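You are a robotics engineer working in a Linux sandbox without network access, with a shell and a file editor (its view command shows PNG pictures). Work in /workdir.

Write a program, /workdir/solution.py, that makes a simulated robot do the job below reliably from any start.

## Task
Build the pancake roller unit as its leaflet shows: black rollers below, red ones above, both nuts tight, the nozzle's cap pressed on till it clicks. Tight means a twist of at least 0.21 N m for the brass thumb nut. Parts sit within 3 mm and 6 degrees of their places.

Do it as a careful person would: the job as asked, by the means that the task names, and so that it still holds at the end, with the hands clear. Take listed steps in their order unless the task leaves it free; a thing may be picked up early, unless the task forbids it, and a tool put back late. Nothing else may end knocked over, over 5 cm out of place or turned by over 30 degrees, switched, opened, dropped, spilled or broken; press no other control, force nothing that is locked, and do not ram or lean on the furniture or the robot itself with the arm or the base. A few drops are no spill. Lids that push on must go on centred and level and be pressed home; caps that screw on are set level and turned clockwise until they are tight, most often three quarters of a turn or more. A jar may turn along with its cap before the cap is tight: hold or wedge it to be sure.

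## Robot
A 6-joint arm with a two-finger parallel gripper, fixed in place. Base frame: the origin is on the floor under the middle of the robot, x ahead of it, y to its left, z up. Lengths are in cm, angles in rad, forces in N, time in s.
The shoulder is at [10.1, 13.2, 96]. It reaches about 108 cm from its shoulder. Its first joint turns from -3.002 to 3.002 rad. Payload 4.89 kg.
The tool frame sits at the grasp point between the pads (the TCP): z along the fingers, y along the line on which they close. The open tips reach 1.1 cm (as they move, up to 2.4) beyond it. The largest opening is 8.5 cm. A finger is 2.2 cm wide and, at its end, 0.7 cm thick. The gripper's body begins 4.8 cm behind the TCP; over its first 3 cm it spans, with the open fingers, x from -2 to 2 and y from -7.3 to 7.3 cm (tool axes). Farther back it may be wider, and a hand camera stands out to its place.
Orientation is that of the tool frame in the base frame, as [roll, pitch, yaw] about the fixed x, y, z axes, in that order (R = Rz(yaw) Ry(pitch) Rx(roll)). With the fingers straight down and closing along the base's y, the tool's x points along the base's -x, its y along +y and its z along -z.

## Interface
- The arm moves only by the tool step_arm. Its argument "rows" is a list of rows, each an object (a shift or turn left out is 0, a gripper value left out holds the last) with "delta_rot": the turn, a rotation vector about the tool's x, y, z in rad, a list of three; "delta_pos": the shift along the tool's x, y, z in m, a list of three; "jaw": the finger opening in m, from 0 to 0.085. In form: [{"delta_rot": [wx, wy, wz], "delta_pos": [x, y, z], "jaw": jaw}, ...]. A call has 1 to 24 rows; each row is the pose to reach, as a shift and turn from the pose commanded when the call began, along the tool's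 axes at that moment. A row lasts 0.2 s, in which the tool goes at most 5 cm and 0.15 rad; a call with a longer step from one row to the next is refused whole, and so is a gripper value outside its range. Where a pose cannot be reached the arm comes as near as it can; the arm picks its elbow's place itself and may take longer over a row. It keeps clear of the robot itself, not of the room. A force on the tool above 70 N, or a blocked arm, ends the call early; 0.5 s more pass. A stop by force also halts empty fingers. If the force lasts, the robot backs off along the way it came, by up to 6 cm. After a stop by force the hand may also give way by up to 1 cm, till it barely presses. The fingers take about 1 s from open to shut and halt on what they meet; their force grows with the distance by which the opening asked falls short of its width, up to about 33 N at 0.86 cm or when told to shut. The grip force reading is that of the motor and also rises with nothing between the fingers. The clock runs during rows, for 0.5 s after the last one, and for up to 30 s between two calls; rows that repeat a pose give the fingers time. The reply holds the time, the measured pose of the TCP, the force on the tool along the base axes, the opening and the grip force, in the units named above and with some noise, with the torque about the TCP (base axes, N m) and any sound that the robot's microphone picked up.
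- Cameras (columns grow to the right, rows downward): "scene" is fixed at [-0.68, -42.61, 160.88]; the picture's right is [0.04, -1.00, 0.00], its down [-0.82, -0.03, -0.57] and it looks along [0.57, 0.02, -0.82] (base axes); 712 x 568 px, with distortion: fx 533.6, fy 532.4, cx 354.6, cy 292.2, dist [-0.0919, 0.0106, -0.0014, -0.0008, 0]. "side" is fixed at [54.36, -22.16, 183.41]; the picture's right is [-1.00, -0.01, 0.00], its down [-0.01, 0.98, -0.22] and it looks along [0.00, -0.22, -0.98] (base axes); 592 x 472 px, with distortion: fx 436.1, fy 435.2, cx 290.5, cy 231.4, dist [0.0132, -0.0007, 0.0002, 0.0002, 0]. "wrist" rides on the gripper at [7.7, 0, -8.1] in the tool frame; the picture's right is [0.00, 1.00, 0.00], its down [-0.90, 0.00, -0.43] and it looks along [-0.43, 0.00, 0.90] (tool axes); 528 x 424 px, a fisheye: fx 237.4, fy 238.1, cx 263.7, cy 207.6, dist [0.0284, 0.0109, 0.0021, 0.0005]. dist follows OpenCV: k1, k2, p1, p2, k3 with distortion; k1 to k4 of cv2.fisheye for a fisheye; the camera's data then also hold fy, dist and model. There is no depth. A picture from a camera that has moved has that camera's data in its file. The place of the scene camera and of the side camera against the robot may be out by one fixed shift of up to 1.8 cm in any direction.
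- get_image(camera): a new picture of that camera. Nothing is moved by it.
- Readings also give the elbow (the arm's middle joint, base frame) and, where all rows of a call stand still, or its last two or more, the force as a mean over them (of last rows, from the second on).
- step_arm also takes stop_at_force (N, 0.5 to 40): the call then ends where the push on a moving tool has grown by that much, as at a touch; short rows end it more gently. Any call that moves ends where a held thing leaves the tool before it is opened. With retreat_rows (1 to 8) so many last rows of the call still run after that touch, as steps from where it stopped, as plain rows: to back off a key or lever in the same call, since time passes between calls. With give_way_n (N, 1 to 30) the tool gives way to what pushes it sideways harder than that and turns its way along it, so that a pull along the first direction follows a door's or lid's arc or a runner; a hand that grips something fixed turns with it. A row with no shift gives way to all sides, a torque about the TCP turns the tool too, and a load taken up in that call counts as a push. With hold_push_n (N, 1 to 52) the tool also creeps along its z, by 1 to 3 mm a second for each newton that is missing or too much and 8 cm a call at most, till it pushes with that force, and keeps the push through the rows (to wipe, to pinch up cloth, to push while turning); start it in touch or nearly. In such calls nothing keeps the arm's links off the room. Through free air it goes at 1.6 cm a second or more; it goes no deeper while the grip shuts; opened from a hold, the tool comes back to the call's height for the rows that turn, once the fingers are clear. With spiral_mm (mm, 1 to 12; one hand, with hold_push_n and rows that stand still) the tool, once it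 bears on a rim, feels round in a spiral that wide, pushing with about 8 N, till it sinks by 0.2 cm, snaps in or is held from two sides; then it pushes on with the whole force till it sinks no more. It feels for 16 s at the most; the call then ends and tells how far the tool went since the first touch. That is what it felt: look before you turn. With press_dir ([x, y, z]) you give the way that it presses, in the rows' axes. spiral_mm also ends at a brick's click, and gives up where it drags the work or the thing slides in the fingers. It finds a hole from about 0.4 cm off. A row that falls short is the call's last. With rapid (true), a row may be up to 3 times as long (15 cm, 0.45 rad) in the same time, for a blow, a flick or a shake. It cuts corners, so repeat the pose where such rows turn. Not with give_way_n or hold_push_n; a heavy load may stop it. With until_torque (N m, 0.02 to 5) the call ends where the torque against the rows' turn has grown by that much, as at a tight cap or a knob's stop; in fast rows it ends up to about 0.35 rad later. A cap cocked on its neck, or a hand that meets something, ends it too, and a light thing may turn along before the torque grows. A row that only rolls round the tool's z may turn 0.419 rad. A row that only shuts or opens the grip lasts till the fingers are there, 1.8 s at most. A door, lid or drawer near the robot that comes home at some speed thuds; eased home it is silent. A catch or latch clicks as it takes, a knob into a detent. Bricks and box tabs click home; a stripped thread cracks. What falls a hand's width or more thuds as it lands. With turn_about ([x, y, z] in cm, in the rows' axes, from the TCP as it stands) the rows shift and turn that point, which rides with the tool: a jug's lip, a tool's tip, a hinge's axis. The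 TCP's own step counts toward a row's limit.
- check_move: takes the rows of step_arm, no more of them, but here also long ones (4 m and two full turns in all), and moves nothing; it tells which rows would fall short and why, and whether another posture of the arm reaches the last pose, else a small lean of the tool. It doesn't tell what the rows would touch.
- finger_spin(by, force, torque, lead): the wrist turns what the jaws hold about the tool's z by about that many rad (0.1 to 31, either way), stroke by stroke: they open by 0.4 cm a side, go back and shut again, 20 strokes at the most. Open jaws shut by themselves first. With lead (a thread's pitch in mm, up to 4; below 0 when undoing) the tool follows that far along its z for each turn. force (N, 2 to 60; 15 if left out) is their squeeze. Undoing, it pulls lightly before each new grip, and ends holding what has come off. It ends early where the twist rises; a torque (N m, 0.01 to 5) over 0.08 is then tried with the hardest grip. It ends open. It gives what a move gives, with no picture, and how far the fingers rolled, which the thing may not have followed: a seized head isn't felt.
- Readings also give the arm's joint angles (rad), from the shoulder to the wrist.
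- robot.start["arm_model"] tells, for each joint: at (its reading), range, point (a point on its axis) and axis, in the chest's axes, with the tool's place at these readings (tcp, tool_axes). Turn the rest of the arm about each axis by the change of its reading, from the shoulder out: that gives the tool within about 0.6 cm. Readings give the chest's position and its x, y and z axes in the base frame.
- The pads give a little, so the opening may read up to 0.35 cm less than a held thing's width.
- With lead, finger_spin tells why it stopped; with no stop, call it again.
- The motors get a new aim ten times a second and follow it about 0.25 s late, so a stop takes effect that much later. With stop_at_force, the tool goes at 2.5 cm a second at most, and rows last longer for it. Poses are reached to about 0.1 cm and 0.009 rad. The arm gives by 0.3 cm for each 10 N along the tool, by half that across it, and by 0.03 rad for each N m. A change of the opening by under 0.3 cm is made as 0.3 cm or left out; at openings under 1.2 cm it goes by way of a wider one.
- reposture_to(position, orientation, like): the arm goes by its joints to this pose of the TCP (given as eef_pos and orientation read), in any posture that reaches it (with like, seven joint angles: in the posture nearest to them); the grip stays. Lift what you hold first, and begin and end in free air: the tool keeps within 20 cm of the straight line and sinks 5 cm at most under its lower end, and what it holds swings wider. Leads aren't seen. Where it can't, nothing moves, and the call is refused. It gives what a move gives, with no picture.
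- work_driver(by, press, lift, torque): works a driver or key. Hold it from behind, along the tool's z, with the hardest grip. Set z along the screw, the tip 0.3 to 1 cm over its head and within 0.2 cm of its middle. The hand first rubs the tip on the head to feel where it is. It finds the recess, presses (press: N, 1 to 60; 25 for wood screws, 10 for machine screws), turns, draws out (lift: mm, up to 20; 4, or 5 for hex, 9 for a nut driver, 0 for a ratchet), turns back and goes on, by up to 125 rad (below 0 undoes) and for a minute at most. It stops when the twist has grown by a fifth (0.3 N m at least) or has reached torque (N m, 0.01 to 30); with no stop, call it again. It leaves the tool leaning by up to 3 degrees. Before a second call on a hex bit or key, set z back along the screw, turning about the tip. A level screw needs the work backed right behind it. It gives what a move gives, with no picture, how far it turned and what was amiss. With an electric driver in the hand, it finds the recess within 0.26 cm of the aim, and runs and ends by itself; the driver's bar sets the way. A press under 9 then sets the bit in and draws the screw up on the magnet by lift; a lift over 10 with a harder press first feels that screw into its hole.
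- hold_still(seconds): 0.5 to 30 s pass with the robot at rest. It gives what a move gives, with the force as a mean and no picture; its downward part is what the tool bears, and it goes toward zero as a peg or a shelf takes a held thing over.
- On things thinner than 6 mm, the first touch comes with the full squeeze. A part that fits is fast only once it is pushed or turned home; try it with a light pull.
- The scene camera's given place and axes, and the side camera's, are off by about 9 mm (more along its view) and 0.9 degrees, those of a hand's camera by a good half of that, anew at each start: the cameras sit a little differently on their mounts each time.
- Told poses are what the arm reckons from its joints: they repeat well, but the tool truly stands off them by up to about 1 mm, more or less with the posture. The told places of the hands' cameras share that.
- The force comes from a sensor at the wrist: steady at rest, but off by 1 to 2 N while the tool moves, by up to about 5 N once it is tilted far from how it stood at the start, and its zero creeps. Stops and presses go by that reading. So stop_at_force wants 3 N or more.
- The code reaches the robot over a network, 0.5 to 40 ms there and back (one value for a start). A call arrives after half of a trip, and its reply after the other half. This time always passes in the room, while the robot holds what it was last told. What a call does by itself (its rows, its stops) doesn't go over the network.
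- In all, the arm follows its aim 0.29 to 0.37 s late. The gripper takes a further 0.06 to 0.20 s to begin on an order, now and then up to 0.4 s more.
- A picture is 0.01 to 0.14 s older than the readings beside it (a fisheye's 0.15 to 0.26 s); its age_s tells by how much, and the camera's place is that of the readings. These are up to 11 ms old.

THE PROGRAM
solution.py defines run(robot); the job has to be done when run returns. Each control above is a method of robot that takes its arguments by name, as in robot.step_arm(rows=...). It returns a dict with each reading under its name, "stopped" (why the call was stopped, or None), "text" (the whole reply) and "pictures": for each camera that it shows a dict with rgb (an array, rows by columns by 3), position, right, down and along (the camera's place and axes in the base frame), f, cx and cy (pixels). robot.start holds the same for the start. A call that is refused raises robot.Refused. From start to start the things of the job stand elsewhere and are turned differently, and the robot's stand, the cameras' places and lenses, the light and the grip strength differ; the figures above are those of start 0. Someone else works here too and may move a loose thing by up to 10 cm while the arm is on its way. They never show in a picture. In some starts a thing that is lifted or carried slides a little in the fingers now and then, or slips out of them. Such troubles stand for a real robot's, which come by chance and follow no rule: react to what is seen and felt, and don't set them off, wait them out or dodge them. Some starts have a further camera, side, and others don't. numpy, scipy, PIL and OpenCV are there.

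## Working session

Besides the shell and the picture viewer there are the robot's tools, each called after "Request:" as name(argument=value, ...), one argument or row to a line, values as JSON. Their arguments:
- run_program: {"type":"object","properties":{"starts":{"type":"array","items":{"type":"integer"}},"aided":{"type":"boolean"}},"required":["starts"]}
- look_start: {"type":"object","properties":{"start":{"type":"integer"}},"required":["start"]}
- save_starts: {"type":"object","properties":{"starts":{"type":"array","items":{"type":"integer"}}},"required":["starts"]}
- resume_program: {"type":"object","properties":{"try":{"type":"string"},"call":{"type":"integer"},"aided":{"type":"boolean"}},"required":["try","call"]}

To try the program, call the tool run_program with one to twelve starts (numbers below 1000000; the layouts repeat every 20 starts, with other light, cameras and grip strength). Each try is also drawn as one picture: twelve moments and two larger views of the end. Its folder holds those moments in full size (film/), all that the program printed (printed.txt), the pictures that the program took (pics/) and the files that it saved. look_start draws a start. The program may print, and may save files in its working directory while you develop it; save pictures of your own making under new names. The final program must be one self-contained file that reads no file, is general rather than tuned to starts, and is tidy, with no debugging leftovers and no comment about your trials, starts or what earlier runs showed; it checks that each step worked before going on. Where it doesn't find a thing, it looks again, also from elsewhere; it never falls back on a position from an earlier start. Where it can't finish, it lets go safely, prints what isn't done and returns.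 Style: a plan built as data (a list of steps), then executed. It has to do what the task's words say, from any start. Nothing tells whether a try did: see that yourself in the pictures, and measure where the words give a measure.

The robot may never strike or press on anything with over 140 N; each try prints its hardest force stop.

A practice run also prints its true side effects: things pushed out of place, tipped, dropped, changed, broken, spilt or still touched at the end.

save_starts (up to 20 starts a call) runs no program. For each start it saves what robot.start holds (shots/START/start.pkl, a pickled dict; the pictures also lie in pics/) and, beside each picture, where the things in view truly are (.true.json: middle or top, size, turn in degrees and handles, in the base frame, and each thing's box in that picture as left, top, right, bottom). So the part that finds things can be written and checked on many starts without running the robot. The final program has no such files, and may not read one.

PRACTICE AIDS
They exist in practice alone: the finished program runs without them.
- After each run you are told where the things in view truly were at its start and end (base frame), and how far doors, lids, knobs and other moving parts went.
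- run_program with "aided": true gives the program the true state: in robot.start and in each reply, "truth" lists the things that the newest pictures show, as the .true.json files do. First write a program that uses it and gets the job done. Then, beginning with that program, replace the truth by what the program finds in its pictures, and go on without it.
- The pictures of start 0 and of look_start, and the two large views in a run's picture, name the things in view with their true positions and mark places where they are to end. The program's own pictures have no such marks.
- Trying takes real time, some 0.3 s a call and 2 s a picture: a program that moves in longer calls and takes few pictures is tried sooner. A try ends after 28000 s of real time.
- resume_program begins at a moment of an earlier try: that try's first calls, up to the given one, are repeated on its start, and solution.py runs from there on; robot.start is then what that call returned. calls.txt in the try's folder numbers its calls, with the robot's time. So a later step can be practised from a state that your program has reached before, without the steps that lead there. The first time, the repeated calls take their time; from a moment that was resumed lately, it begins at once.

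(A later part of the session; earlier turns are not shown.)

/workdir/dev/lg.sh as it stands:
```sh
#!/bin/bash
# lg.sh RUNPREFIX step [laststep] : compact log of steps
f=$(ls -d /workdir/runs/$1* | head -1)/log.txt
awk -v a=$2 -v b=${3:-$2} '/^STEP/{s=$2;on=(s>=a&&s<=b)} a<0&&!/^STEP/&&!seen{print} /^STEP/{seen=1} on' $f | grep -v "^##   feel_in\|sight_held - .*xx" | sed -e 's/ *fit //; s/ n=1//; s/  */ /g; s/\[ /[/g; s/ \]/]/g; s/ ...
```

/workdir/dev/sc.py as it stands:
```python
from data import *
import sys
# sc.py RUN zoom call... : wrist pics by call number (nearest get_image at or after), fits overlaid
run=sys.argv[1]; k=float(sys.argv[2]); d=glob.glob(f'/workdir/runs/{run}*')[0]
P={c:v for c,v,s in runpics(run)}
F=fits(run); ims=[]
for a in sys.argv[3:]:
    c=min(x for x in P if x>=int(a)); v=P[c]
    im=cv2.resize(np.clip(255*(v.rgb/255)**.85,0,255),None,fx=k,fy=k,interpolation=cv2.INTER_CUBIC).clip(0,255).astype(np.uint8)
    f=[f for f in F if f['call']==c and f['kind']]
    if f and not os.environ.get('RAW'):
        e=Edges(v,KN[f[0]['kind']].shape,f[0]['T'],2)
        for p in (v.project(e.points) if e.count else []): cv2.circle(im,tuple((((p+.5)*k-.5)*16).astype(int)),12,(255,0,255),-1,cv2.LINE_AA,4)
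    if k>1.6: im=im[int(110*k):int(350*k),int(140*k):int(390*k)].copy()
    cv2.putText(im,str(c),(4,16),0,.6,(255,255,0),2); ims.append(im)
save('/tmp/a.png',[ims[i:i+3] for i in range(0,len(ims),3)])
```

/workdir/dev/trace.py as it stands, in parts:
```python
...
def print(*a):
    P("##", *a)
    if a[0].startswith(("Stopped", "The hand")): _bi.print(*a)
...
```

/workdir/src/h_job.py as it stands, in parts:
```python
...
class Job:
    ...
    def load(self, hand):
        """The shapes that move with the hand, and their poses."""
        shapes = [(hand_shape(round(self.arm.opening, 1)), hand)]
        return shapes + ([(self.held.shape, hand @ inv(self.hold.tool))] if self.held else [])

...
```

```bash
cd /workdir && cat src/a_geom.py src/c_parts.py dev/trace.py
```

```text
"""Builds the pancake roller unit in the order of its leaflet.

Lengths are in cm, angles in rad, poses are 4 x 4 matrices in the base frame.
Parts are found by colour and outline, then measured by fitting their edges in
pictures of the hand camera, whose mount is calibrated on the way.
"""
from contextlib import suppress
from copy import copy
from dataclasses import dataclass, replace
from functools import cached_property, lru_cache
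from itertools import islice, product

import cv2
import numpy as np
from scipy.spatial.transform import Rotation

X, Y, Z = np.eye(3)


# ---------------------------------------------------------------- geometry

def pose(p=(0, 0, 0), yaw=0.0, rotvec=None):
    T = np.eye(4)
    T[:3, :3] = Rotation.from_rotvec(yaw * Z if rotvec is None else rotvec).as_matrix()
    T[:3, 3] = p
    return T


def shifted(T, by):
    """The pose T moved along the base axes."""
    return pose(by) @ T


def inv(T):
    return np.linalg.inv(T)


def apply(T, points):
    return np.asarray(points, float) @ T[:3, :3].T + T[:3, 3]


def rotvec_of(R):
    return Rotation.from_matrix(R[:3, :3]).as_rotvec()


def yaw_of(T):
    return np.arctan2(T[1, 0], T[0, 0])


def wrap(angle, period=2 * np.pi):
    return (angle + period / 2) % period - period / 2


def norm(v):
    return np.linalg.norm(v, axis=-1)


def unit(v):
    return v / (norm(v)[..., None] + 1e-12)


def heading(yaw):
    return np.array([np.cos(yaw), np.sin(yaw), 0.0])


def hand_pose(p, yaw, pitch=0.0):
    """Fingers down with the camera's side towards yaw; pitch raises that side."""
    return pose(p, yaw) @ pose(rotvec=np.pi * X) @ pose(rotvec=pitch * Y)



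# ------------------------------------------------------- the kit and the hand

WALL_TOP, WALL_Y, WALL_HALF, WALL_END, FLOOR = 9.85, 6.2, 0.4, 10.2, 1.0
ROLLER_X, WIPER_X, PIN_X, STUD_TOP, PIN_TOP = 4.8, 7.45, 9.2, 13.2, 11.3
WIPER_END, CAP_TOP, FINGER_HALF = 6.85, 1.9, 1.12
SIDES = (-1, 1)
SLOTS = ((WIPER_X, 0.37, 7.05), (ROLLER_X, 0.58, 4.55), (-ROLLER_X, 0.58, 4.55))


def both(half):
    return -half, half


def frame_shape():
    shape = Shape(0.5).box(both(10.8), both(7.5), (0, FLOOR), False)
    for side in (-1, 1):
        ys = side * WALL_Y - WALL_HALF, side * WALL_Y + WALL_HALF
        profile, end = [(-WALL_END, FLOOR), (WALL_END, FLOOR), (WALL_END, WALL_TOP)], WALL_END
        for x, half, bottom in SLOTS:
            flank = [(half + 0.15, WALL_TOP), (half, WALL_TOP - 0.3), (half, bottom)]
            profile += [(x + dx, z) for dx, z in flank] + [(x - dx, z) for dx, z in flank[::-1]]
            shape.box((x + half, end), ys, (0, WALL_TOP), False)
            shape.box((x - half - 0.1, x + half + 0.1), ys, (0, bottom), False)
            end = x - half
        shape.box((-WALL_END, end), ys, (0, WALL_TOP), False)
        shape.outline(profile + [(-WALL_END, WALL_TOP)], (X, Z, Y), *ys)
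        for x, top in ((-PIN_X, PIN_TOP), (0, STUD_TOP), (PIN_X, PIN_TOP)):
            shape.lathe([(0.3, WALL_TOP), (0.3, top)], (x, side * WALL_Y, 0))
        shape.box((side * 8.95 - 0.25, side * 8.95 + 0.25), both(2.9), (FLOOR, 1.6), False)
    return shape


def pan_shape():
    shape = Shape().box(both(2.97), both(0.29), (0.47, 1.76)).box(both(5), both(8), (0, 0.47), False)
    for side, (out, along, half, length) in product(SIDES, ((X, Y, 5.39, 8.47), (Y, X, 8.47, 5.39))):
        out, end, inner = side * out, (length - 0.7) * along, half - 0.15
        wall = [(inner, -length), (half, -length), (half, length), (inner, length)]
        shape.prism(wall, (out, along, Z), 0.1, 1.35, False)
        for reach, height, faces in ((half + 0.02, 0.1, (out, -Z)), (half, 1.45, (Z, out)), (inner, 1.45, (Z, -out))):
            middle = reach * out + height * Z
            shape.line(middle - end, middle + end, *faces)
    return shape


def roller_shape():
    half = [(1.81, 4.88), (1.57, 5.04), (0.61, 5.04), (0.61, 5.6), (0.44, 5.6), (0.44, 7.49)]
    return Shape().lathe([(radius, -x) for radius, x in half[::-1]] + half, axis=X)


def cradle_shape():
    """The piece of rack round one roller."""
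    shape = Shape().box(both(7.0), both(3.1), (-2.5, -2.1), False)
    return shape.box((5.6, 7.0), both(3.1), (-2.5, -0.6), False).box((-7.0, -5.6), both(3.1), (-2.5, -0.6), False)


def spacer_shape():
    flank = [(0.36, 0), (0.5, 0.22), (0.5, 2.98), (0.36, 3.2)]
    flange = [(0.6, 0.38), (0.84, 0.38), (0.84, 2.82), (0.6, 2.82), (0.47, 2.57), (0.47, 0.63)]
    shape = Shape(0.2).prism(flank + [(-x, z) for x, z in flank[::-1]], (X, Z, Y), *both(0.47))
    return shape.prism(flange, (Y, Z, X), *both(1.09)).prism(flange, (-Y, Z, X), *both(1.09))


def wiper_shape():
    shape = Shape(0.3).box(both(5.13), both(0.59), (0, 2.66))
    return shape.box((5.13, WIPER_END), both(0.29), (0.1, 2.66)).box((-WIPER_END, -5.13), both(0.29), (0.1, 2.66))


def bar_shape(half_length, half_width, holes):
    shape = Shape(0.3).box(both(half_length), both(half_width), (0, 1.0))
    for x, radius in holes:
        shape.circle((x, 0, 1.0), radius)
    return shape


def round_shape(*profile, top_hole=0.0, bottom_hole=0.0):
    shape = Shape(0.25).lathe(profile)
    for radius, height, side in ((top_hole, profile[-1][1], 1), (bottom_hole, 0, -1)):
        if radius:
            shape.circle((0, 0, height), radius, faces=((0, side), (0, side)))
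    return shape


def nozzle_shape():
    return round_shape((0.38, 0), (0.78, 0.74), (0.78, 2.13), (1.46, 2.13), (1.46, 3.22), (1.4, 3.4),
                       (0.79, 3.4), (0.79, 4.6), (0.68, 4.8))


def nut_shape():
    return round_shape((0.86, 0), (0.86, 0.65), (1.37, 0.65), (1.37, 1.6), top_hole=0.28, bottom_hole=0.28)


def cap_shape():
    return round_shape((1.18, 0), (1.18, 1.78), bottom_hole=0.8)


def stand_shape():
    return round_shape((2.4, 0), (2.4, 0.4), (1.1, 0.4), (1.1, 2.9), top_hole=0.8)


def leaflet_shape():
    shape = Shape(1.0).prism([(0, 0), (0, 0.5), (-16.5, 29.1), (-17, 0)], (Y, Z, X), -21.07, 21.07, False)
    face = unit(np.array([0, 28.6, 16.5]))
    corners = [(-21.07, -16.5, 29.1), (-21.07, 0, 0.5), (21.07, 0, 0.5), (21.07, -16.5, 29.1)]
    for a, b in zip(corners, corners[1:]):
        shape.line(a, b, face, face)
    return shape


def tip_reach(opening):
    """How far the fingertips stand beyond the TCP."""
    return np.sqrt(5.7 ** 2 - (opening / 2 - 0.6) ** 2) - 3.28


@lru_cache(maxsize=None)
def hand_shape(opening, camera=True):
    """Fingers, links, palm and camera in the tool frame."""
    gap, tip = opening / 2, tip_reach(opening)
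    finger = [(gap, tip), (gap, tip - 3.8), (gap + 1.5, tip - 3.8), (gap + 1.3, tip - 1.0), (gap + 0.7, tip)]
    inner = [(gap, tip - 4.1), (0.7, -8.5), (2.2, -8.5), (gap + 1.5, tip - 4.1)]
    outer = [(gap + 1.3, tip - 3.7), (gap + 0.5, tip - 4.8), (3.0, -9.0), (6.8, -9.0), (6.3 + gap / 7, -6.0 - gap / 2),
             (gap + 3.0, tip - 4.6)]
    shape = Shape()
    for side in (Y, -Y):
        for polygon, half in ((finger, FINGER_HALF), (inner, 1.95), (outer, 1.3)):
            shape.prism(cv2.convexHull(np.float32(polygon))[:, 0], (side, Z, X), -half, half, False)
    shape.prism([(-2, -7), (-3.7, -10), (-3.7, -22), (3.7, -22), (3.7, -10), (2, -7)], (X, Z, Y), -3.9, 3.9, False)
    if camera:
        shape.box((-5.4, -3), both(2.7), (-16, -8), False).box((3.7, 6.3), both(1.2), (-14, -10.2), False)
        shape.box((6.3, 10), both(1.8), (-12, -7.4), False)
    return shape


@dataclass(eq=False)
class Kind:
    """A sort of thing, with its origin under its middle (a roller's on its axis)."""
    name: str
    shape: Shape
    level: float  # height of the outline by which it is found
    colour: tuple  # ranges of log red/green, log blue/green and log lightness; None for glinting steel
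    period: float = np.pi  # the turn after which it looks the same; 0 if round
    rest: float = 0.0  # height of its origin above the bench where it is kept
    least: float = 2.25  # the merit that a find needs
    righted: "Kind" = None  # if it has fallen over: what it is once stood up
    fall: np.ndarray = None  # and the pose of that in it

    @property
    def upright(self):
        return self.righted.upright if self.righted else self

    @property
    def can_roll(self):
        return self.period and not self.upright.period

    @property
    def radius(self):
        return norm(self.shape.hull[:, :2]).max()


def fallen(kind, stance, level, period, spin=0.0, tilt=np.pi / 2):
    """The kind, spun about its axis and then tipped over with its top towards -x."""
    turn = pose(rotvec=-tilt * Y) @ pose(yaw=spin)
    hull = apply(turn, kind.shape.hull)
    fall = shifted(turn, [-(hull[:, 0].min() + hull[:, 0].max()) / 2, 0, -hull[:, 2].min()])
    return replace(kind, name=f"{kind.upright.name} {stance}", shape=kind.shape.moved(fall), level=level,
                   period=period, righted=kind, fall=fall)


ANY = (-9, 9)
GREY = ((-0.06, 0.08), (-0.08, 0.1))
FRAME = Kind("frame", frame_shape(), WALL_TOP, ((-0.3, -0.1), (-0.1, 0.03), ANY), 2 * np.pi)
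LEAFLET = Kind("leaflet", leaflet_shape(), 0.5, ((-0.03, 0.1), (-0.2, -0.04), (0, 9)), 2 * np.pi)
PAN = Kind("crumb pan", pan_shape(), 1.45, (*GREY, ANY))
BLACK = Kind("black roller", roller_shape(), 0.0, (*GREY, (-9, -0.4)), rest=2.5, least=2.0)
RED = Kind("red roller", roller_shape(), 0.0, ((0.45, 9), (-0.35, 0), ANY), rest=2.5, least=2.4)
SPACER = Kind("spacer", spacer_shape(), 2.82, ((-9, -0.12), (0.25, 9), ANY), least=2.05)
WIPER = Kind("wiper", wiper_shape(), 2.66, ((-0.1, 0.25), (-9, -0.35), (-0.4, 9)))
KEEPER = Kind("keeper bar", bar_shape(10.2, 0.9, [(-PIN_X, 0.35), (0, 0.35), (PIN_X, 0.35)]), 1.0,
              (*GREY, (-9, -0.35)), least=2.7)
BRIDGE = Kind("bridge", bar_shape(7.62, 1.72, [(-WALL_Y, 0.35), (0, 0.79), (WALL_Y, 0.35)]), 1.0,
              (*GREY, (0.35, 9)), least=2.6)
NUT = Kind("thumb nut", nut_shape(), 1.6, ((-0.05, 0.35), (-9, -0.2), ANY), 0)
NOZZLE = Kind("nozzle", nozzle_shape(), 3.4, None, 0)
CAP = Kind("cap", cap_shape(), 1.78, ((-9, -0.25), (-9, -0.2), ANY), 0)
STAND = Kind("stand", stand_shape(), 2.9, (*GREY, (-9, -0.2)), 0)

SPACER_ON_EDGE = fallen(SPACER, "on its edge", 2.18, np.pi)
SPACER_ON_FACE = fallen(SPACER, "on its face", 1.68, np.pi, spin=np.pi / 2)
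WIPER_ON_END = fallen(WIPER, "on its end", 13.66, np.pi)
WIPER_ON_SIDE = fallen(WIPER_ON_END, "on its side", 1.18, np.pi, spin=np.pi / 2)
KEEPER_TOPPLING = fallen(KEEPER, "toppling", 1.0, np.pi, spin=np.pi / 2, tilt=0.85)
KEEPER_ON_EDGE = fallen(KEEPER_TOPPLING, "on its edge", 1.8, np.pi, tilt=np.pi / 2 - 0.85)
BRIDGE_TOPPLING = fallen(BRIDGE, "toppling", 1.0, np.pi, spin=np.pi / 2, tilt=0.85)
BRIDGE_ON_EDGE = fallen(BRIDGE_TOPPLING, "on its edge", 3.44, np.pi, tilt=np.pi / 2 - 0.85)
NUT_ON_SIDE = fallen(NUT, "on its side", 1.37, 2 * np.pi)
NUT_LEANING = fallen(NUT, "leaning", 1.3, 2 * np.pi, tilt=0.9)
NUT_UPSIDE_DOWN = fallen(NUT_ON_SIDE, "upside down", 0.95, 0)
NOZZLE_ON_SIDE = fallen(NOZZLE, "on its side", 1.46, 2 * np.pi)
NOZZLE_LEANING = fallen(NOZZLE, "leaning", 1.55, 2 * np.pi, tilt=1.11)
CAP_ON_SIDE = fallen(CAP, "on its side", 1.18, 2 * np.pi)
CAP_UPSIDE_DOWN = fallen(CAP_ON_SIDE, "upside down", 1.78, 0)


# dev tracing
import time as _t, pickle as _pk, sys as _sys, builtins as _bi
np.set_printoptions(suppress=True, precision=2, linewidth=200)
_log = open("log.txt", "w"); _short = []
def P(*a): _bi.print(*a, file=_log, flush=True)
def print(*a):
    P("##", *a)
    if a[0].startswith(("Stopped", "The hand")): _bi.print(*a)
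_measure = measure; _fits = open("fits.pkl", "wb")
_look = Job.look
def _l(self):
    v = _look(self); v.call, v.hand, v.opening = self.robot.n, self.arm.pose, self.arm.opening
    return v
Job.look = _l
def measure(body, views, *a, **k):
    T0 = body.pose; r = _measure(body, views, *a, **k); d = inv(T0) @ body.pose; by = _sys._getframe(1).f_code.co_name
    if by == "find": return r
    for v in views:
        _pk.dump(dict(by=by, kind=body.kind and body.kind.name, T0=T0, T=body.pose, sup=r, call=v.call, hand=v.hand, opening=v.opening), _fits); _fits.flush()
    P(f"    fit {by} {body.kind.name if body.kind else '-'} #{views[0].call} n={len(views)} sup={r:.2f} d={d[:3,3]} r={np.degrees(rotvec_of(d)).round(1)}")
    return r
_find = find
def find(kinds, *a, **k):
    r = _find(kinds, *a, **k)
    P("    find", kinds[0].name, [(kinds.index(b.kind), round(float(b.merit), 2), b.pose[:3, 3].round(1).tolist()) for b in r]); return r
def _wrap(name, show=lambda j, r: "", out=P):
    f = getattr(Job, name)
    def g(self, *a, **k):
        r = f(self, *a, **k)
        out(f"  {name} t={self.arm.reply['time']:.0f} #{self.robot.n}", show(self, r)); return r
    setattr(Job, name, g)
_wrap("lower", lambda j, r: f"left={r:.2f} F={j.arm.reply['force']} stop={bool(j.arm.reply['stopped'])}")
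_wrap("set_jaw", lambda j, r: f"open={j.arm.opening} g={j.arm.reply['grasp_force']}")
_wrap("feel_height", lambda j, r: f"bench={j.bench.height:.2f}")
_wrap("calibrate", lambda j, r: f"{j.mount[:3,3]} {rotvec_of(j.mount)*1000} frame {j.bench.middle} {np.degrees(yaw_of(j.bench.frame.pose)):.1f}")
_wrap("sight_frame", lambda j, r: f"{r}")
_wrap("set_down", lambda j, r: f"{(j.arm.pose @ inv(j.hold.tool))[:3,3]}", print)
_wrap("feel_in", lambda j, r: f"F={j.arm.reply['force']} {j.arm.reply['stopped']}")
_wrap("centre"); _wrap("find_frame_again", out=print)
_wrap("plan_hold", lambda j, r: f"{r[0].kind.name} {r[0].pose[:2,3]} pitch={np.arcsin(r[1].hand[2,0]):.2f} off={r[1].tool[0,3]:.1f} open={r[1].opening:.1f} on={r[1].gets_on}")
WATCH = ()
_follow = Arm.follow; _errs = open("errs.pkl", "wb")
def _f(self, path, jaw=None, rest=0, **o):
    r = _follow(self, path, jaw, rest, **o)
    _pk.dump(dict(n=self.robot.n, ok=r, rest=rest, rows=len(path), aim=self.aim, pose=self.pose, why=self.reply["stopped"], F=self.reply["force"]), _errs); _errs.flush()
    return r
Arm.follow = _f
class _Robot:
    def __init__(s, r): s.r = r; s.n = 0; s.start = r.start; s.Refused = r.Refused
    def __getattr__(s, k):
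        f = getattr(s.r, k)
        def g(*a, **kw):
            s.n += 1; r = f(*a, **kw)
            if k == "get_image" and r.get("truth") and WATCH:
                P("      truth", s.n, [(t["name"], t.get("centre"), t.get("yaw")) for t in r["truth"] if any(w in t["name"] for w in WATCH)])
            if k != "get_image":
                if k != "step_arm" or "spiral_mm" in kw or "out of reach" in r["text"] or r.get("heard") or (r["stopped"] and "as much as was asked" not in r["stopped"]):
                    P("   !", s.n, k, r["stopped"], r.get("heard"), r["eef_pos"], r["grip_width"], r["text"][:r["text"].find("time:")][:400].replace("\n", " | "))
            return r
        return g
_build = Job.build
def _b(self, step, *a, **k):
    i = PLAN.index(step); P(f"STEP {i} {step.kind.name} #{self.robot.n} t={self.arm.reply['time']:.0f} cpu={_t.process_time():.0f}"); b = self.bench
    enc = lambda L: [(b.kind.name if b.kind else None, b.pose) for b in L]
    _pk.dump(dict(i=i, n=self.robot.n, mount=self.mount, bench=b.height, aim=self.arm.aim, top=b.worktop.hull, fixed=enc([b.frame] + b.fixed), loose=enc(b.loose), built=enc(b.built)), open(f"state{i}.pkl", "wb"))
    return _build(self, step, *a, **k)
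Job.build = _b
def drop_test(steps, seed=0, roll=0, away=0):
    fetch, done, rng = Job.fetch, set(), np.random.default_rng(seed)
    def f(self, step):
        fetch(self, step); i = PLAN.index(step)
        if i in steps and i not in done:
            done.add(i); self.lift(rng.uniform(5, 10))
            with suppress(OutOfReach):
                if away and step.kind.rest:
                    b = self.bench; T = self.arm.aim; side = T[:3, 0] * [1, 1, 0]; side = unit(side) * np.sign(side @ (SHOULDER - T[:3, 3]))
                    self.move([shifted(T, rng.uniform(*away) * side) @ pose(yaw=rng.uniform(-.4, .4))])
                self.move([self.arm.aim @ pose(rotvec=[rng.uniform(-.3, .3) if step.kind is not WIPER or not roll else roll, rng.uniform(-.2, .2), 0])])
            self.held = None; self.set_jaw(self.hold.grip.width + 2)
            raise Lost("DROP", (self.arm.pose @ inv(self.hold.tool))[:3, 3])
    Job.fetch = f
def wiper_off(d):
    ins = Job.insert
    def f(self, step):
        ins(self, step)
        if step.kind is WIPER: self.move([self.arm.aim @ pose(d * X)], rest=2)
    Job.insert = f
_run = run
def run(robot):
    robot = _Robot(robot)
    if STATE:
        S = _pk.loads(STATE); KN = {k.name: k for k in (FRAME, LEAFLET, STAND, *GRIPS)}; robot.n = S["n"]
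        def survey(self):
            dec = lambda L: [Body(KN[e[0]].shape, e[1], KN[e[0]]) if e[0] else Body(cradle_shape(), e[1]) for e in L]
            b = self.bench; self.mount[:] = S["mount"]; b.height = S["bench"]; self.arm.aim = S["aim"]
            b.fixed, b.loose, b.built = dec(S["fixed"]), dec(S["loose"]), dec(S["built"]); b.frame = b.fixed.pop(0)
            b.worktop = Shape().prism(cv2.convexHull(np.float32(S['top'][:, :2]))[:, 0], (X, Y, Z), 50, 99, False)
        Job.survey = survey
        _b2 = Job.build
        Job.build = lambda self, step, *a, **k: _b2(self, step, *a, **k) if S["i"] <= PLAN.index(step) < LAST else None
    exec(HOOK, globals())
    _run(robot)
```

Request:
resume_program(
  try="runs/020_start31",
  call=144,
)

```text
start 31: the program ran to its end; ended at 1245 s after 400 calls; force stops 0; side effects: none; picture: runs/023_start31/film.png
truly, at the start (base frame, cm): roller frame middle [63.0, -42.8, 80.6], turned -141.0 degrees; crumb pan middle [72.0, -13.6, 74.9], turned -139.0 degrees; black roller middle [91.2, -17.5, 76.5], turned -135.0 degrees; black roller middle [82.4, -26.2, 76.5], turned -135.0 degrees; red roller middle [78.0, -30.6, 76.5], turned -135.0 degrees; red roller middle [86.8, -21.9, 76.5], turned -135.0 degrees; blue spacer middle [38.4, -42.9, 75.6], turned -53.0 degrees; blue spacer middle [57.6, -58.7, 75.6], turned -26.0 degrees; blue spacer middle [51.7, -52.1, 75.6], turned -41.0 degrees; blue spacer middle [24.6, -59.5, 75.6], turned -70.0 degrees; yellow wiper middle [32.9, -53.7, 75.3], turned -46.0 degrees; keeper bar middle [44.5, -66.3, 74.5], turned 35.0 degrees; keeper bar middle [49.8, -70.2, 74.5], turned -138.0 degrees; white bridge middle [40.1, -58.2, 74.5],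 turned -56.0 degrees; batter nozzle middle [64.0, -59.5, 76.4], turned 19.0 degrees; brass thumb nut middle [61.0, -23.5, 74.8], turned 30.0 degrees
truly, at the end (base frame, cm): roller frame middle [63.0, -42.8, 80.6], turned -141.0 degrees; crumb pan middle [63.0, -42.8, 75.9], turned -141.0 degrees; black roller middle [66.7, -39.7, 79.0], turned -141.0 degrees; black roller middle [59.2, -45.8, 79.0], turned 39.0 degrees; red roller middle [66.8, -39.7, 83.2], turned -141.0 degrees; red roller middle [59.3, -45.7, 83.2], turned -141.0 degrees; blue spacer middle [62.9, -34.9, 81.1], turned 39.0 degrees; blue spacer middle [63.2, -50.5, 81.1], turned 39.0 degrees; blue spacer middle [55.4, -40.9, 81.1], turned 39.0 degrees; blue spacer middle [70.6, -44.5, 81.1], turned 39.0 degrees; yellow wiper middle [29.1, -50.4, 74.6], turned -153.0 degrees; keeper bar middle [44.5, -66.3, 74.5], turned 35.0 degrees; keeper bar middle [49.8, -70.2, 74.5], turned -138.0 degrees; white bridge middle [40.1, -58.2, 74.5], turned -56.0 degrees; batter nozzle middle [64.0, -59.5, 76.4], turned 19.0 degrees; brass thumb nut middle [61.0, -23.5, 74.8], turned 30.0 degrees
Stopped: it could not be put in. Not done: wiper, keeper bar, keeper bar
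```

```bash
cd /workdir && sed -n '1,40p' runs/023_start31/log.txt | cut -c1-220; echo ...; sh dev/lg.sh 023_start31 9 | cut -c1-220 | head -90
```

```text
STEP 2 black roller #144 t=320 cpu=0
    find black roller []
    find black roller [(0, 2.67, [72.2, -22.1, 77.4])]
    find black roller []
    find black roller [(0, 2.71, [72.2, -22.1, 77.4])]
  plan_hold t=408 #187 black roller [ 72.21 -22.14] pitch=-0.38 off=0.0 open=4.8 on=True
    fit take black roller #189 n=1 sup=0.67 d=[-0.02 -0.03 -0.  ] r=[ 0.  -0.   0.4]
  lower t=421 #190 left=-0.04 F=[-0.4, 0.1, 0.3] stop=False
  set_jaw t=423 #191 open=3.56 g=28.0
    fit sight_held black roller #192 n=1 sup=0.78 d=[-0.01 -0.01 -0.04] r=[ 0.  -0.7 -0.2]
  lower t=432 #195 left=0.03 F=[-0.7, 0.6, -1.3] stop=False
    fit sight_held black roller #196 n=1 sup=0.76 d=[-0.02 -0.   -0.  ] r=[ 0. -0. -0.]
    fit track_frame - #196 n=1 sup=0.84 d=[-0.03 -0.02  0.  ] r=[-0.   0.  -0.1]
  lower t=438 #199 left=0.07 F=[-0.4, -0.2, -0.7] stop=False
  set_jaw t=440 #200 open=4.49 g=0.0
    fit track_frame - #202 n=1 sup=0.84 d=[ 0.01 -0.02  0.  ] r=[-0.  0.  0.]
    fit inspect black roller #202 n=1 sup=0.58 d=[ 0.06  0.07 -0.  ] r=[-0.  -0.   0.4]
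STEP 3 spacer #202 t=442 cpu=26
  plan_hold t=442 #202 spacer [ 38.4  -42.93] pitch=-0.00 off=0.0 open=3.1 on=True
    fit take spacer #205 n=1 sup=0.93 d=[-0.05 -0.01 -0.  ] r=[-0. -0. -1.]
  lower t=451 #206 left=-0.01 F=[-0.7, 0.5, 0.1] stop=False
  set_jaw t=453 #207 open=1.68 g=27.8
    fit sight_held spacer #208 n=1 sup=0.60 d=[-0.01 -0.01  0.  ] r=[-0. -0. -0.]
  lower t=462 #211 left=-0.04 F=[-0.9, 0.8, 0.2] stop=False
    fit sight_held spacer #212 n=1 sup=0.86 d=[-0.07 -0.01  0.  ] r=[ 0. -0.  0.]
    fit track_frame - #212 n=1 sup=0.79 d=[-0.05 -0.01 -0.01] r=[ 0.  -0.  -0.1]
  lower t=468 #214 left=0.06 F=[-0.3, -0.2, 1.5] stop=False
  set_jaw t=470 #215 open=2.48 g=0.1
    fit track_frame - #217 n=1 sup=0.76 d=[ 0.01 -0.02 -0.  ] r=[ 0. -0.  0.]
    fit inspect spacer #217 n=1 sup=0.92 d=[ 0.02  0.   -0.  ] r=[0.  0.  0.2]
STEP 4 spacer #217 t=471 cpu=27
  plan_hold t=471 #217 spacer [ 24.58 -59.49] pitch=-0.15 off=0.4 open=3.1 on=True
    fit take spacer #221 n=1 sup=0.81 d=[ 0.07 -0.07 -0.  ] r=[ 0.  0. -0.]
  lower t=483 #222 left=-0.04 F=[-0.4, 0.5, 0.5] stop=False
  set_jaw t=485 #223 open=1.68 g=25.7
    fit sight_held spacer #224 n=1 sup=0.62 d=[-0.09 -0.03  0.01] r=[-0.  0. -0.]
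  lower t=495 #227 left=-0.01 F=[-0.6, 0.3, 0.6] stop=False
    fit sight_held spacer #228 n=1 sup=0.84 d=[-0.01 -0.02  0.  ] r=[ 0. -0.  0.]
    fit track_frame - #228 n=1 sup=0.81 d=[ 0.01 -0.04  0.01] r=[-0.  -0.   0.2]
  lower t=500 #230 left=0.08 F=[-0.5, 0.7, 2.3] stop=False
...
STEP 9 wiper #293 t=617 cpu=34
 plan_hold t=617 #293 wiper [32.86 -53.71] pitch=-0.00 off=0.0 open=2.6 on=True
take wiper #296 sup=0.80 d=[-0.02 0.02 0] r=[0 0 -0.1]
 lower t=628 #297 left=-0.02 F=[0.5, 0.4, 0.5] 
 set_jaw t=630 #298 open=1.19 g=23.8
held wiper #299 sup=0.89 d=[0.02 -0.01 0] r=[0 0 0]
 set_jaw t=635 #302 open=3.2 g=0.0
## wiper: DROP
 find wiper []
 find wiper []
 find wiper []
 find wiper []
## wiper: it was not found
 find wiper []
 find wiper []
## wiper: it was not found
 find wiper []
 find wiper []
## wiper: it was not found
 find wiper []
 find wiper []
## wiper: it was not found
 find wiper []
 find wiper []
## wiper: it was not found
 find wiper []
 find wiper []
## wiper: it was not found
 find wiper []
 find wiper []
## wiper: it was not found
## Stopped: it could not be put in. Not done: wiper, keeper bar, keeper bar
```

```bash
cd /workdir && cat > dev/errs.py <<'E'
import sys,pickle,glob,numpy as np
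from scipy.spatial.transform import Rotation as R
np.set_printoptions(suppress=True,precision=2,linewidth=200)
f=open(glob.glob(f'runs/{sys.argv[1]}*/errs.pkl')[0],'rb');L=[]
while True:
    try:L.append(pickle.load(f))
    except EOFError:break
a,b=map(int,sys.argv[2:4])
for e in L:
    if a<=e['n']<=b:
        d=e['pose'][:3,3]-e['aim'][:3,3]; r=R.from_matrix(e['pose'][:3,:3]@e['aim'][:3,:3].T).as_rotvec()*1000
        print(e['n'],int(e['ok']),e['rest'],e['rows'],e['aim'][:3,3].round(1),d,r.round(0),(e['why'] or '')[:30])
E
python3 dev/errs.py 023 140 230
```

```text
145 1 0 3 [ 66.8 -39.8  93.7] [-0.04  0.02 -0.1 ] [-1.  0.  2.] 
146 1 1 12 [ 39.2 -37.9  99. ] [-0.07 -0.02 -0.06] [-2.  1.  1.] 
148 1 1 11 [ 51.6 -21.3  99. ] [-0.04  0.01 -0.08] [ 0. -1.  1.] 
150 1 1 12 [ 73.2 -12.8  99. ] [-0.03  0.01 -0.1 ] [-1.  2. -1.] 
152 1 1 11 [ 66.1 -32.6  99. ] [-0.02  0.03 -0.03] [-0.  1.  2.] 
154 1 1 11 [ 54.1 -48.6  99. ] [-0.01  0.02 -0.06] [-1. -3. -1.] 
156 1 1 11 [ 37.  -60.9  99. ] [ 0.   -0.02 -0.01] [-5. -3.  1.] 
158 1 1 11 [ 15.8 -67.6  99. ] [ 0.02  0.01 -0.04] [ 1. -4.  4.] 
160 1 1 11 [ 33.3 -81.9  99. ] [ 0.03  0.03 -0.04] [ 1. -3.  0.] 
162 1 1 11 [ 52.9 -72.5  99. ] [ 0.01  0.03 -0.06] [-1.  4. -4.] 
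164 1 1 11 [ 68.7 -59.3  99. ] [-0.06  0.05 -0.03] [ 2. -0. -2.] 
166 1 1 10 [ 80.5 -43.7  99. ] [ 0.01  0.01 -0.05] [-2.  4. -2.] 
168 1 1 11 [ 88.7 -24.8  99. ] [-0.   -0.02 -0.09] [-5.  3.  1.] 
170 1 1 11 [92.3 -3.4 99. ] [-0.07  0.02 -0.09] [-3.  1.  0.] 
172 1 1 8 [ 97.1 -12.9  99. ] [ 0.01 -0.   -0.09] [-3.  3.  4.] 
174 1 1 10 [ 92.4 -31.6  99. ] [-0.02 -0.04 -0.02] [-1. -3.  5.] 
177 1 1 26 [ 43.8 -83.9  99. ] [ 0.05  0.09 -0.  ] [-2.  3.  2.] 
180 1 1 23 [ 69.3 -29.4  94.5] [-0.04  0.   -0.  ] [-4. -1.  3.] 
182 1 1 9 [ 74.3 -14.6  94.5] [-0.04  0.05 -0.06] [-4. -2.  3.] 
184 1 1 8 [ 85.7 -18.6  94.5] [-0.02  0.02 -0.06] [-3.  4.  3.] 
186 1 1 9 [ 80.8 -33.1  94.5] [-0.01  0.04  0.02] [-4.  1.  2.] 
188 1 1 15 [ 71.9 -21.6  82.9] [-0.04  0.05 -0.06] [-4.  0.  5.] 
190 1 1 13 [ 72.  -21.6  78.9] [ 0.04  0.01 -0.04] [-1. -1. -1.] 
191 1 5 1 [ 72.  -21.6  78.9] [ 0.02  0.01 -0.02] [-1. -1. -1.] 
194 1 1 21 [ 59.3 -45.8  89. ] [ 0.01 -0.03 -0.03] [1. 0. 3.] 
195 1 1 9 [ 59.3 -45.8  86.5] [ 0.01 -0.    0.03] [1. 0. 3.] 
197 1 0 1 [ 59.3 -45.8  86.5] [ 0.04 -0.05 -0.05] [2. 1. 3.] 
199 1 1 22 [ 59.3 -45.8  80.5] [-0.03  0.05  0.07] [3. 1. 3.] 
200 1 5 1 [ 59.3 -45.8  80.5] [-0.05  0.03 -0.03] [-1. -5.  3.] 
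201 1 1 3 [ 59.3 -45.8  87. ] [-0.07  0.03 -0.02] [ 0. -0.  3.] 
203 1 0 3 [ 59.3 -45.8  93.7] [-0.01  0.02 -0.02] [ 0. -0.  3.] 
204 1 1 14 [ 38.4 -42.9  82.1] [-0.   -0.01  0.  ] [ 3. -0.  2.] 
206 1 1 13 [ 38.4 -43.   78.1] [-0.01 -0.   -0.01] [ 3. -0.  1.] 
207 1 5 1 [ 38.4 -43.   78.1] [-0.01 -0.01  0.  ] [ 3. -0.  1.] 
210 1 1 25 [ 62.9 -35.   91.1] [-0.02  0.02 -0.06] [-2.  1. -0.] 
211 1 1 9 [ 62.9 -35.   88.6] [-0.03  0.03 -0.04] [-2.  0. -3.] 
213 1 0 1 [ 62.9 -35.   88.6] [-0.03  0.04 -0.03] [-2. -0. -1.] 
214 1 1 19 [ 62.9 -35.   83.6] [-0.    0.02  0.06] [-2. -0. -1.] 
215 1 5 1 [ 62.9 -35.   83.6] [ 0.02  0.03 -0.04] [-2. -0. -1.] 
216 1 1 3 [ 62.9 -35.   90.1] [-0.    0.03 -0.04] [-2. -0. -1.] 
218 1 0 2 [ 62.9 -35.   93.9] [-0.01  0.06 -0.07] [-3.  1.  1.] 
220 1 1 23 [ 24.5 -59.2  82.3] [ 0.02  0.01 -0.03] [0. 2. 1.] 
222 1 1 13 [ 24.5 -59.1  78.3] [-0.02 -0.06 -0.04] [0. 2. 1.] 
223 1 5 1 [ 24.5 -59.1  78.3] [-0.02 -0.06 -0.03] [0. 2. 1.] 
226 1 1 26 [ 70.4 -44.9  91.2] [-0.03  0.07  0.03] [-1. -1. -0.] 
227 1 1 8 [ 70.4 -44.9  88.7] [ 0.02  0.04 -0.01] [-1. -1. -0.] 
229 1 0 1 [ 70.4 -44.8  88.7] [ 0.04  0.01 -0.01] [-2. -1. -3.] 
230 1 1 19 [ 70.4 -44.8  83.7] [-0.08 -0.01  0.08] [-1. -2. -3.] 
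```

```bash
cd /workdir && cat dev/d3.py; cat dev/data.py | head -60; cd dev; python3 sc.py 023_start31 1 304 306 308 310 2>&1 | tail -3; grep -n "get_image" ../runs/023_start31/calls.txt | sed -n '38,50p'
```

```text
# d3.py RUN c0 c1 KINDNAME x y : all stances of a kind on the pictures of calls c0..c1
from data import *
import sys,time
def bodies(L): return [Body(KN[e[0]].shape,e[1],KN[e[0]]) for e in L if e[0] in KN]
run,c0,c1,name,x,y=sys.argv[1:7]; kind=KN[name]
R=[(c,v,s) for c,v,s in runpics(run) if int(c0)<=c<=int(c1)][::-1]; V=[v for c,v,s in R]; s=R[0][2]
for v in V: v.blockers=[(OPEN,v.hand,.1)]
print([c for c,v,s in R])
others=[b for b in bodies(s['fixed']+s['built']+s['loose']) if b.kind.upright is not kind or norm(b.pose[:2,3]-[float(x),float(y)])>14]+[b for b in bodies(s['built']) if b.kind is kind]
rows=[]
for k in stances(kind):
    k.least=0
    r=find([k],2,V,np.r_[float(x),float(y),s['bench']],18+kind.radius,others,ASKEW if kind.rest else ON_BENCH)
    print(k.name,[(round(float(b.merit),2),b.pose[:2,3].round(1).tolist(),round(np.degrees(yaw_of(b.pose))),round(fit(b,V),2)) for b in r])
    if r: rows.append([overlay(v,[(r[0].shape,r[0].pose)],4 if kind.radius<3 else 2) for v in V[:4]])
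save('/tmp/a.png',rows)
from lib import *
def loadpic(f):
    d=json.load(open(f[:-4]+'.json')); d['rgb']=cv2.imread(f)[...,::-1].copy(); return d
def rundir(s): return glob.glob(f'/workdir/runs/00[567]_start{s}')[0]
def pics(s): return [loadpic(f) for f in sorted(glob.glob(rundir(s)+'/pics/*_wrist.png'))[1:]]
def start(s): return pickle.load(open(f'/workdir/shots/{s}/start.pkl','rb'))
def truth(s):
    th={}
    for f in glob.glob(f'/workdir/shots/{s}/pics/*.true.json'):
        for t in json.load(open(f))['things']: th[(t['name'],tuple(t['centre']))]=t
    return list(th.values())

NOM=pose((7.745,-.05,-8.115)); NOM[:3,:3]=np.array([[0,-.9028,-.4301],[1,0,0],[0,-.4301,.9028]])
OPEN=hand_shape(8.5,False)
def views(s,M):
    V=[View(p,M) for p in pics(s)]
    for v in V: v.hand=v.told@inv(NOM); v.blockers=[(OPEN,v.hand,.15)]
    return V
def tpose(t):
    n=t['name']; y=np.radians(t['yaw'])
    if n.endswith('roller'): return pose(t['centre'],y+np.pi/2)
    return pose([*t['centre'][:2],74],y+(np.pi/2 if n in('crumb pan','yellow wiper','white bridge') else 0))
KN={k.name:k for k in (FRAME,LEAFLET,STAND,*GRIPS)[::-1]}
def runpics(run):
    """yields (call, View with .hand, state before that call)"""
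    d=glob.glob(f'/workdir/runs/{run}*')[0]
    calls=[int(l.split()[0]) for l in open(d+'/calls.txt') if 'get_image' in l]
    fs=sorted(glob.glob(d+'/pics/*_wrist.png'))[1:]
    S=sorted((pickle.load(open(f,'rb')) for f in glob.glob(d+'/state*.pkl')),key=lambda s:s['n'])
    for c,f in zip(calls[::-1],fs[::-1]):
        s=([x for x in S if x['n']<c] or S[:1])[-1]
        v=View(loadpic(f),s['mount'].copy()); v.hand=v.told@inv(NOM); v.file=f
        yield c,v,s
def fits(run):
    f=open(glob.glob(f'/workdir/runs/{run}*')[0]+'/fits.pkl','rb'); out=[]
    while True:
        try: out.append(pickle.load(f))
        except EOFError: return out
101:101 234.5 s get_image
103:103 237.5 s get_image
105:105 240.6 s get_image
107:107 243.7 s get_image
109:109 246.7 s get_image
111:111 249.8 s get_image
113:113 252.8 s get_image
115:115 255.9 s get_image
117:117 258.7 s get_image
119:119 261.8 s get_image
121:121 264.8 s get_image
123:123 267.2 s get_image
125:125 270.1 s get_image
```

```bash
cd /workdir/dev && python3 d3.py 023_start31 303 312 wiper 32.9 -53.7; python3 sc.py 023_start31 1 304 306 308 310 2>&1 | tail -3; awk '$1>=300 && $1<=312' ../runs/023_start31/calls.txt; cat sc.py
```

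```text
[305, 307, 309, 311]
wiper []
wiper on its end []
wiper on its side []
300 631.5 s step_arm
301 633.2 s step_arm
302 635.4 s step_arm
303 636.8 s step_arm
304 642.0 s step_arm
305 642.0 s get_image
306 644.6 s step_arm
307 644.6 s get_image
308 647.1 s step_arm
309 647.1 s get_image
310 649.7 s step_arm
311 649.7 s get_image
312 663.3 s step_arm
from data import *
import sys
# sc.py RUN zoom call... : wrist pics by call number (nearest get_image at or after), fits overlaid
run=sys.argv[1]; k=float(sys.argv[2]); d=glob.glob(f'/workdir/runs/{run}*')[0]
P={c:v for c,v,s in runpics(run)}
F=fits(run); ims=[]
for a in sys.argv[3:]:
    c=min(x for x in P if x>=int(a)); v=P[c]
    im=cv2.resize(np.clip(255*(v.rgb/255)**.85,0,255),None,fx=k,fy=k,interpolation=cv2.INTER_CUBIC).clip(0,255).astype(np.uint8)
    f=[f for f in F if f['call']==c and f['kind']]
    if f and not os.environ.get('RAW'):
        e=Edges(v,KN[f[0]['kind']].shape,f[0]['T'],2)
        for p in (v.project(e.points) if e.count else []): cv2.circle(im,tuple((((p+.5)*k-.5)*16).astype(int)),12,(255,0,255),-1,cv2.LINE_AA,4)
    if k>1.6: im=im[int(110*k):int(350*k),int(140*k):int(390*k)].copy()
    cv2.putText(im,str(c),(4,16),0,.6,(255,255,0),2); ims.append(im)
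save('/tmp/a.png',[ims[i:i+3] for i in range(0,len(ims),3)])Traceback (most recent call last):
  File "/workdir/dev/d3.py", line 16, in <module>
    save('/tmp/a.png',rows)
    ~~~~^^^^^^^^^^^^^^^^^^^
  File "/workdir/dev/lib.py", line 19, in save
    w=max(r.shape[1] for r in rows)
ValueError: max() iterable argument is empty
```

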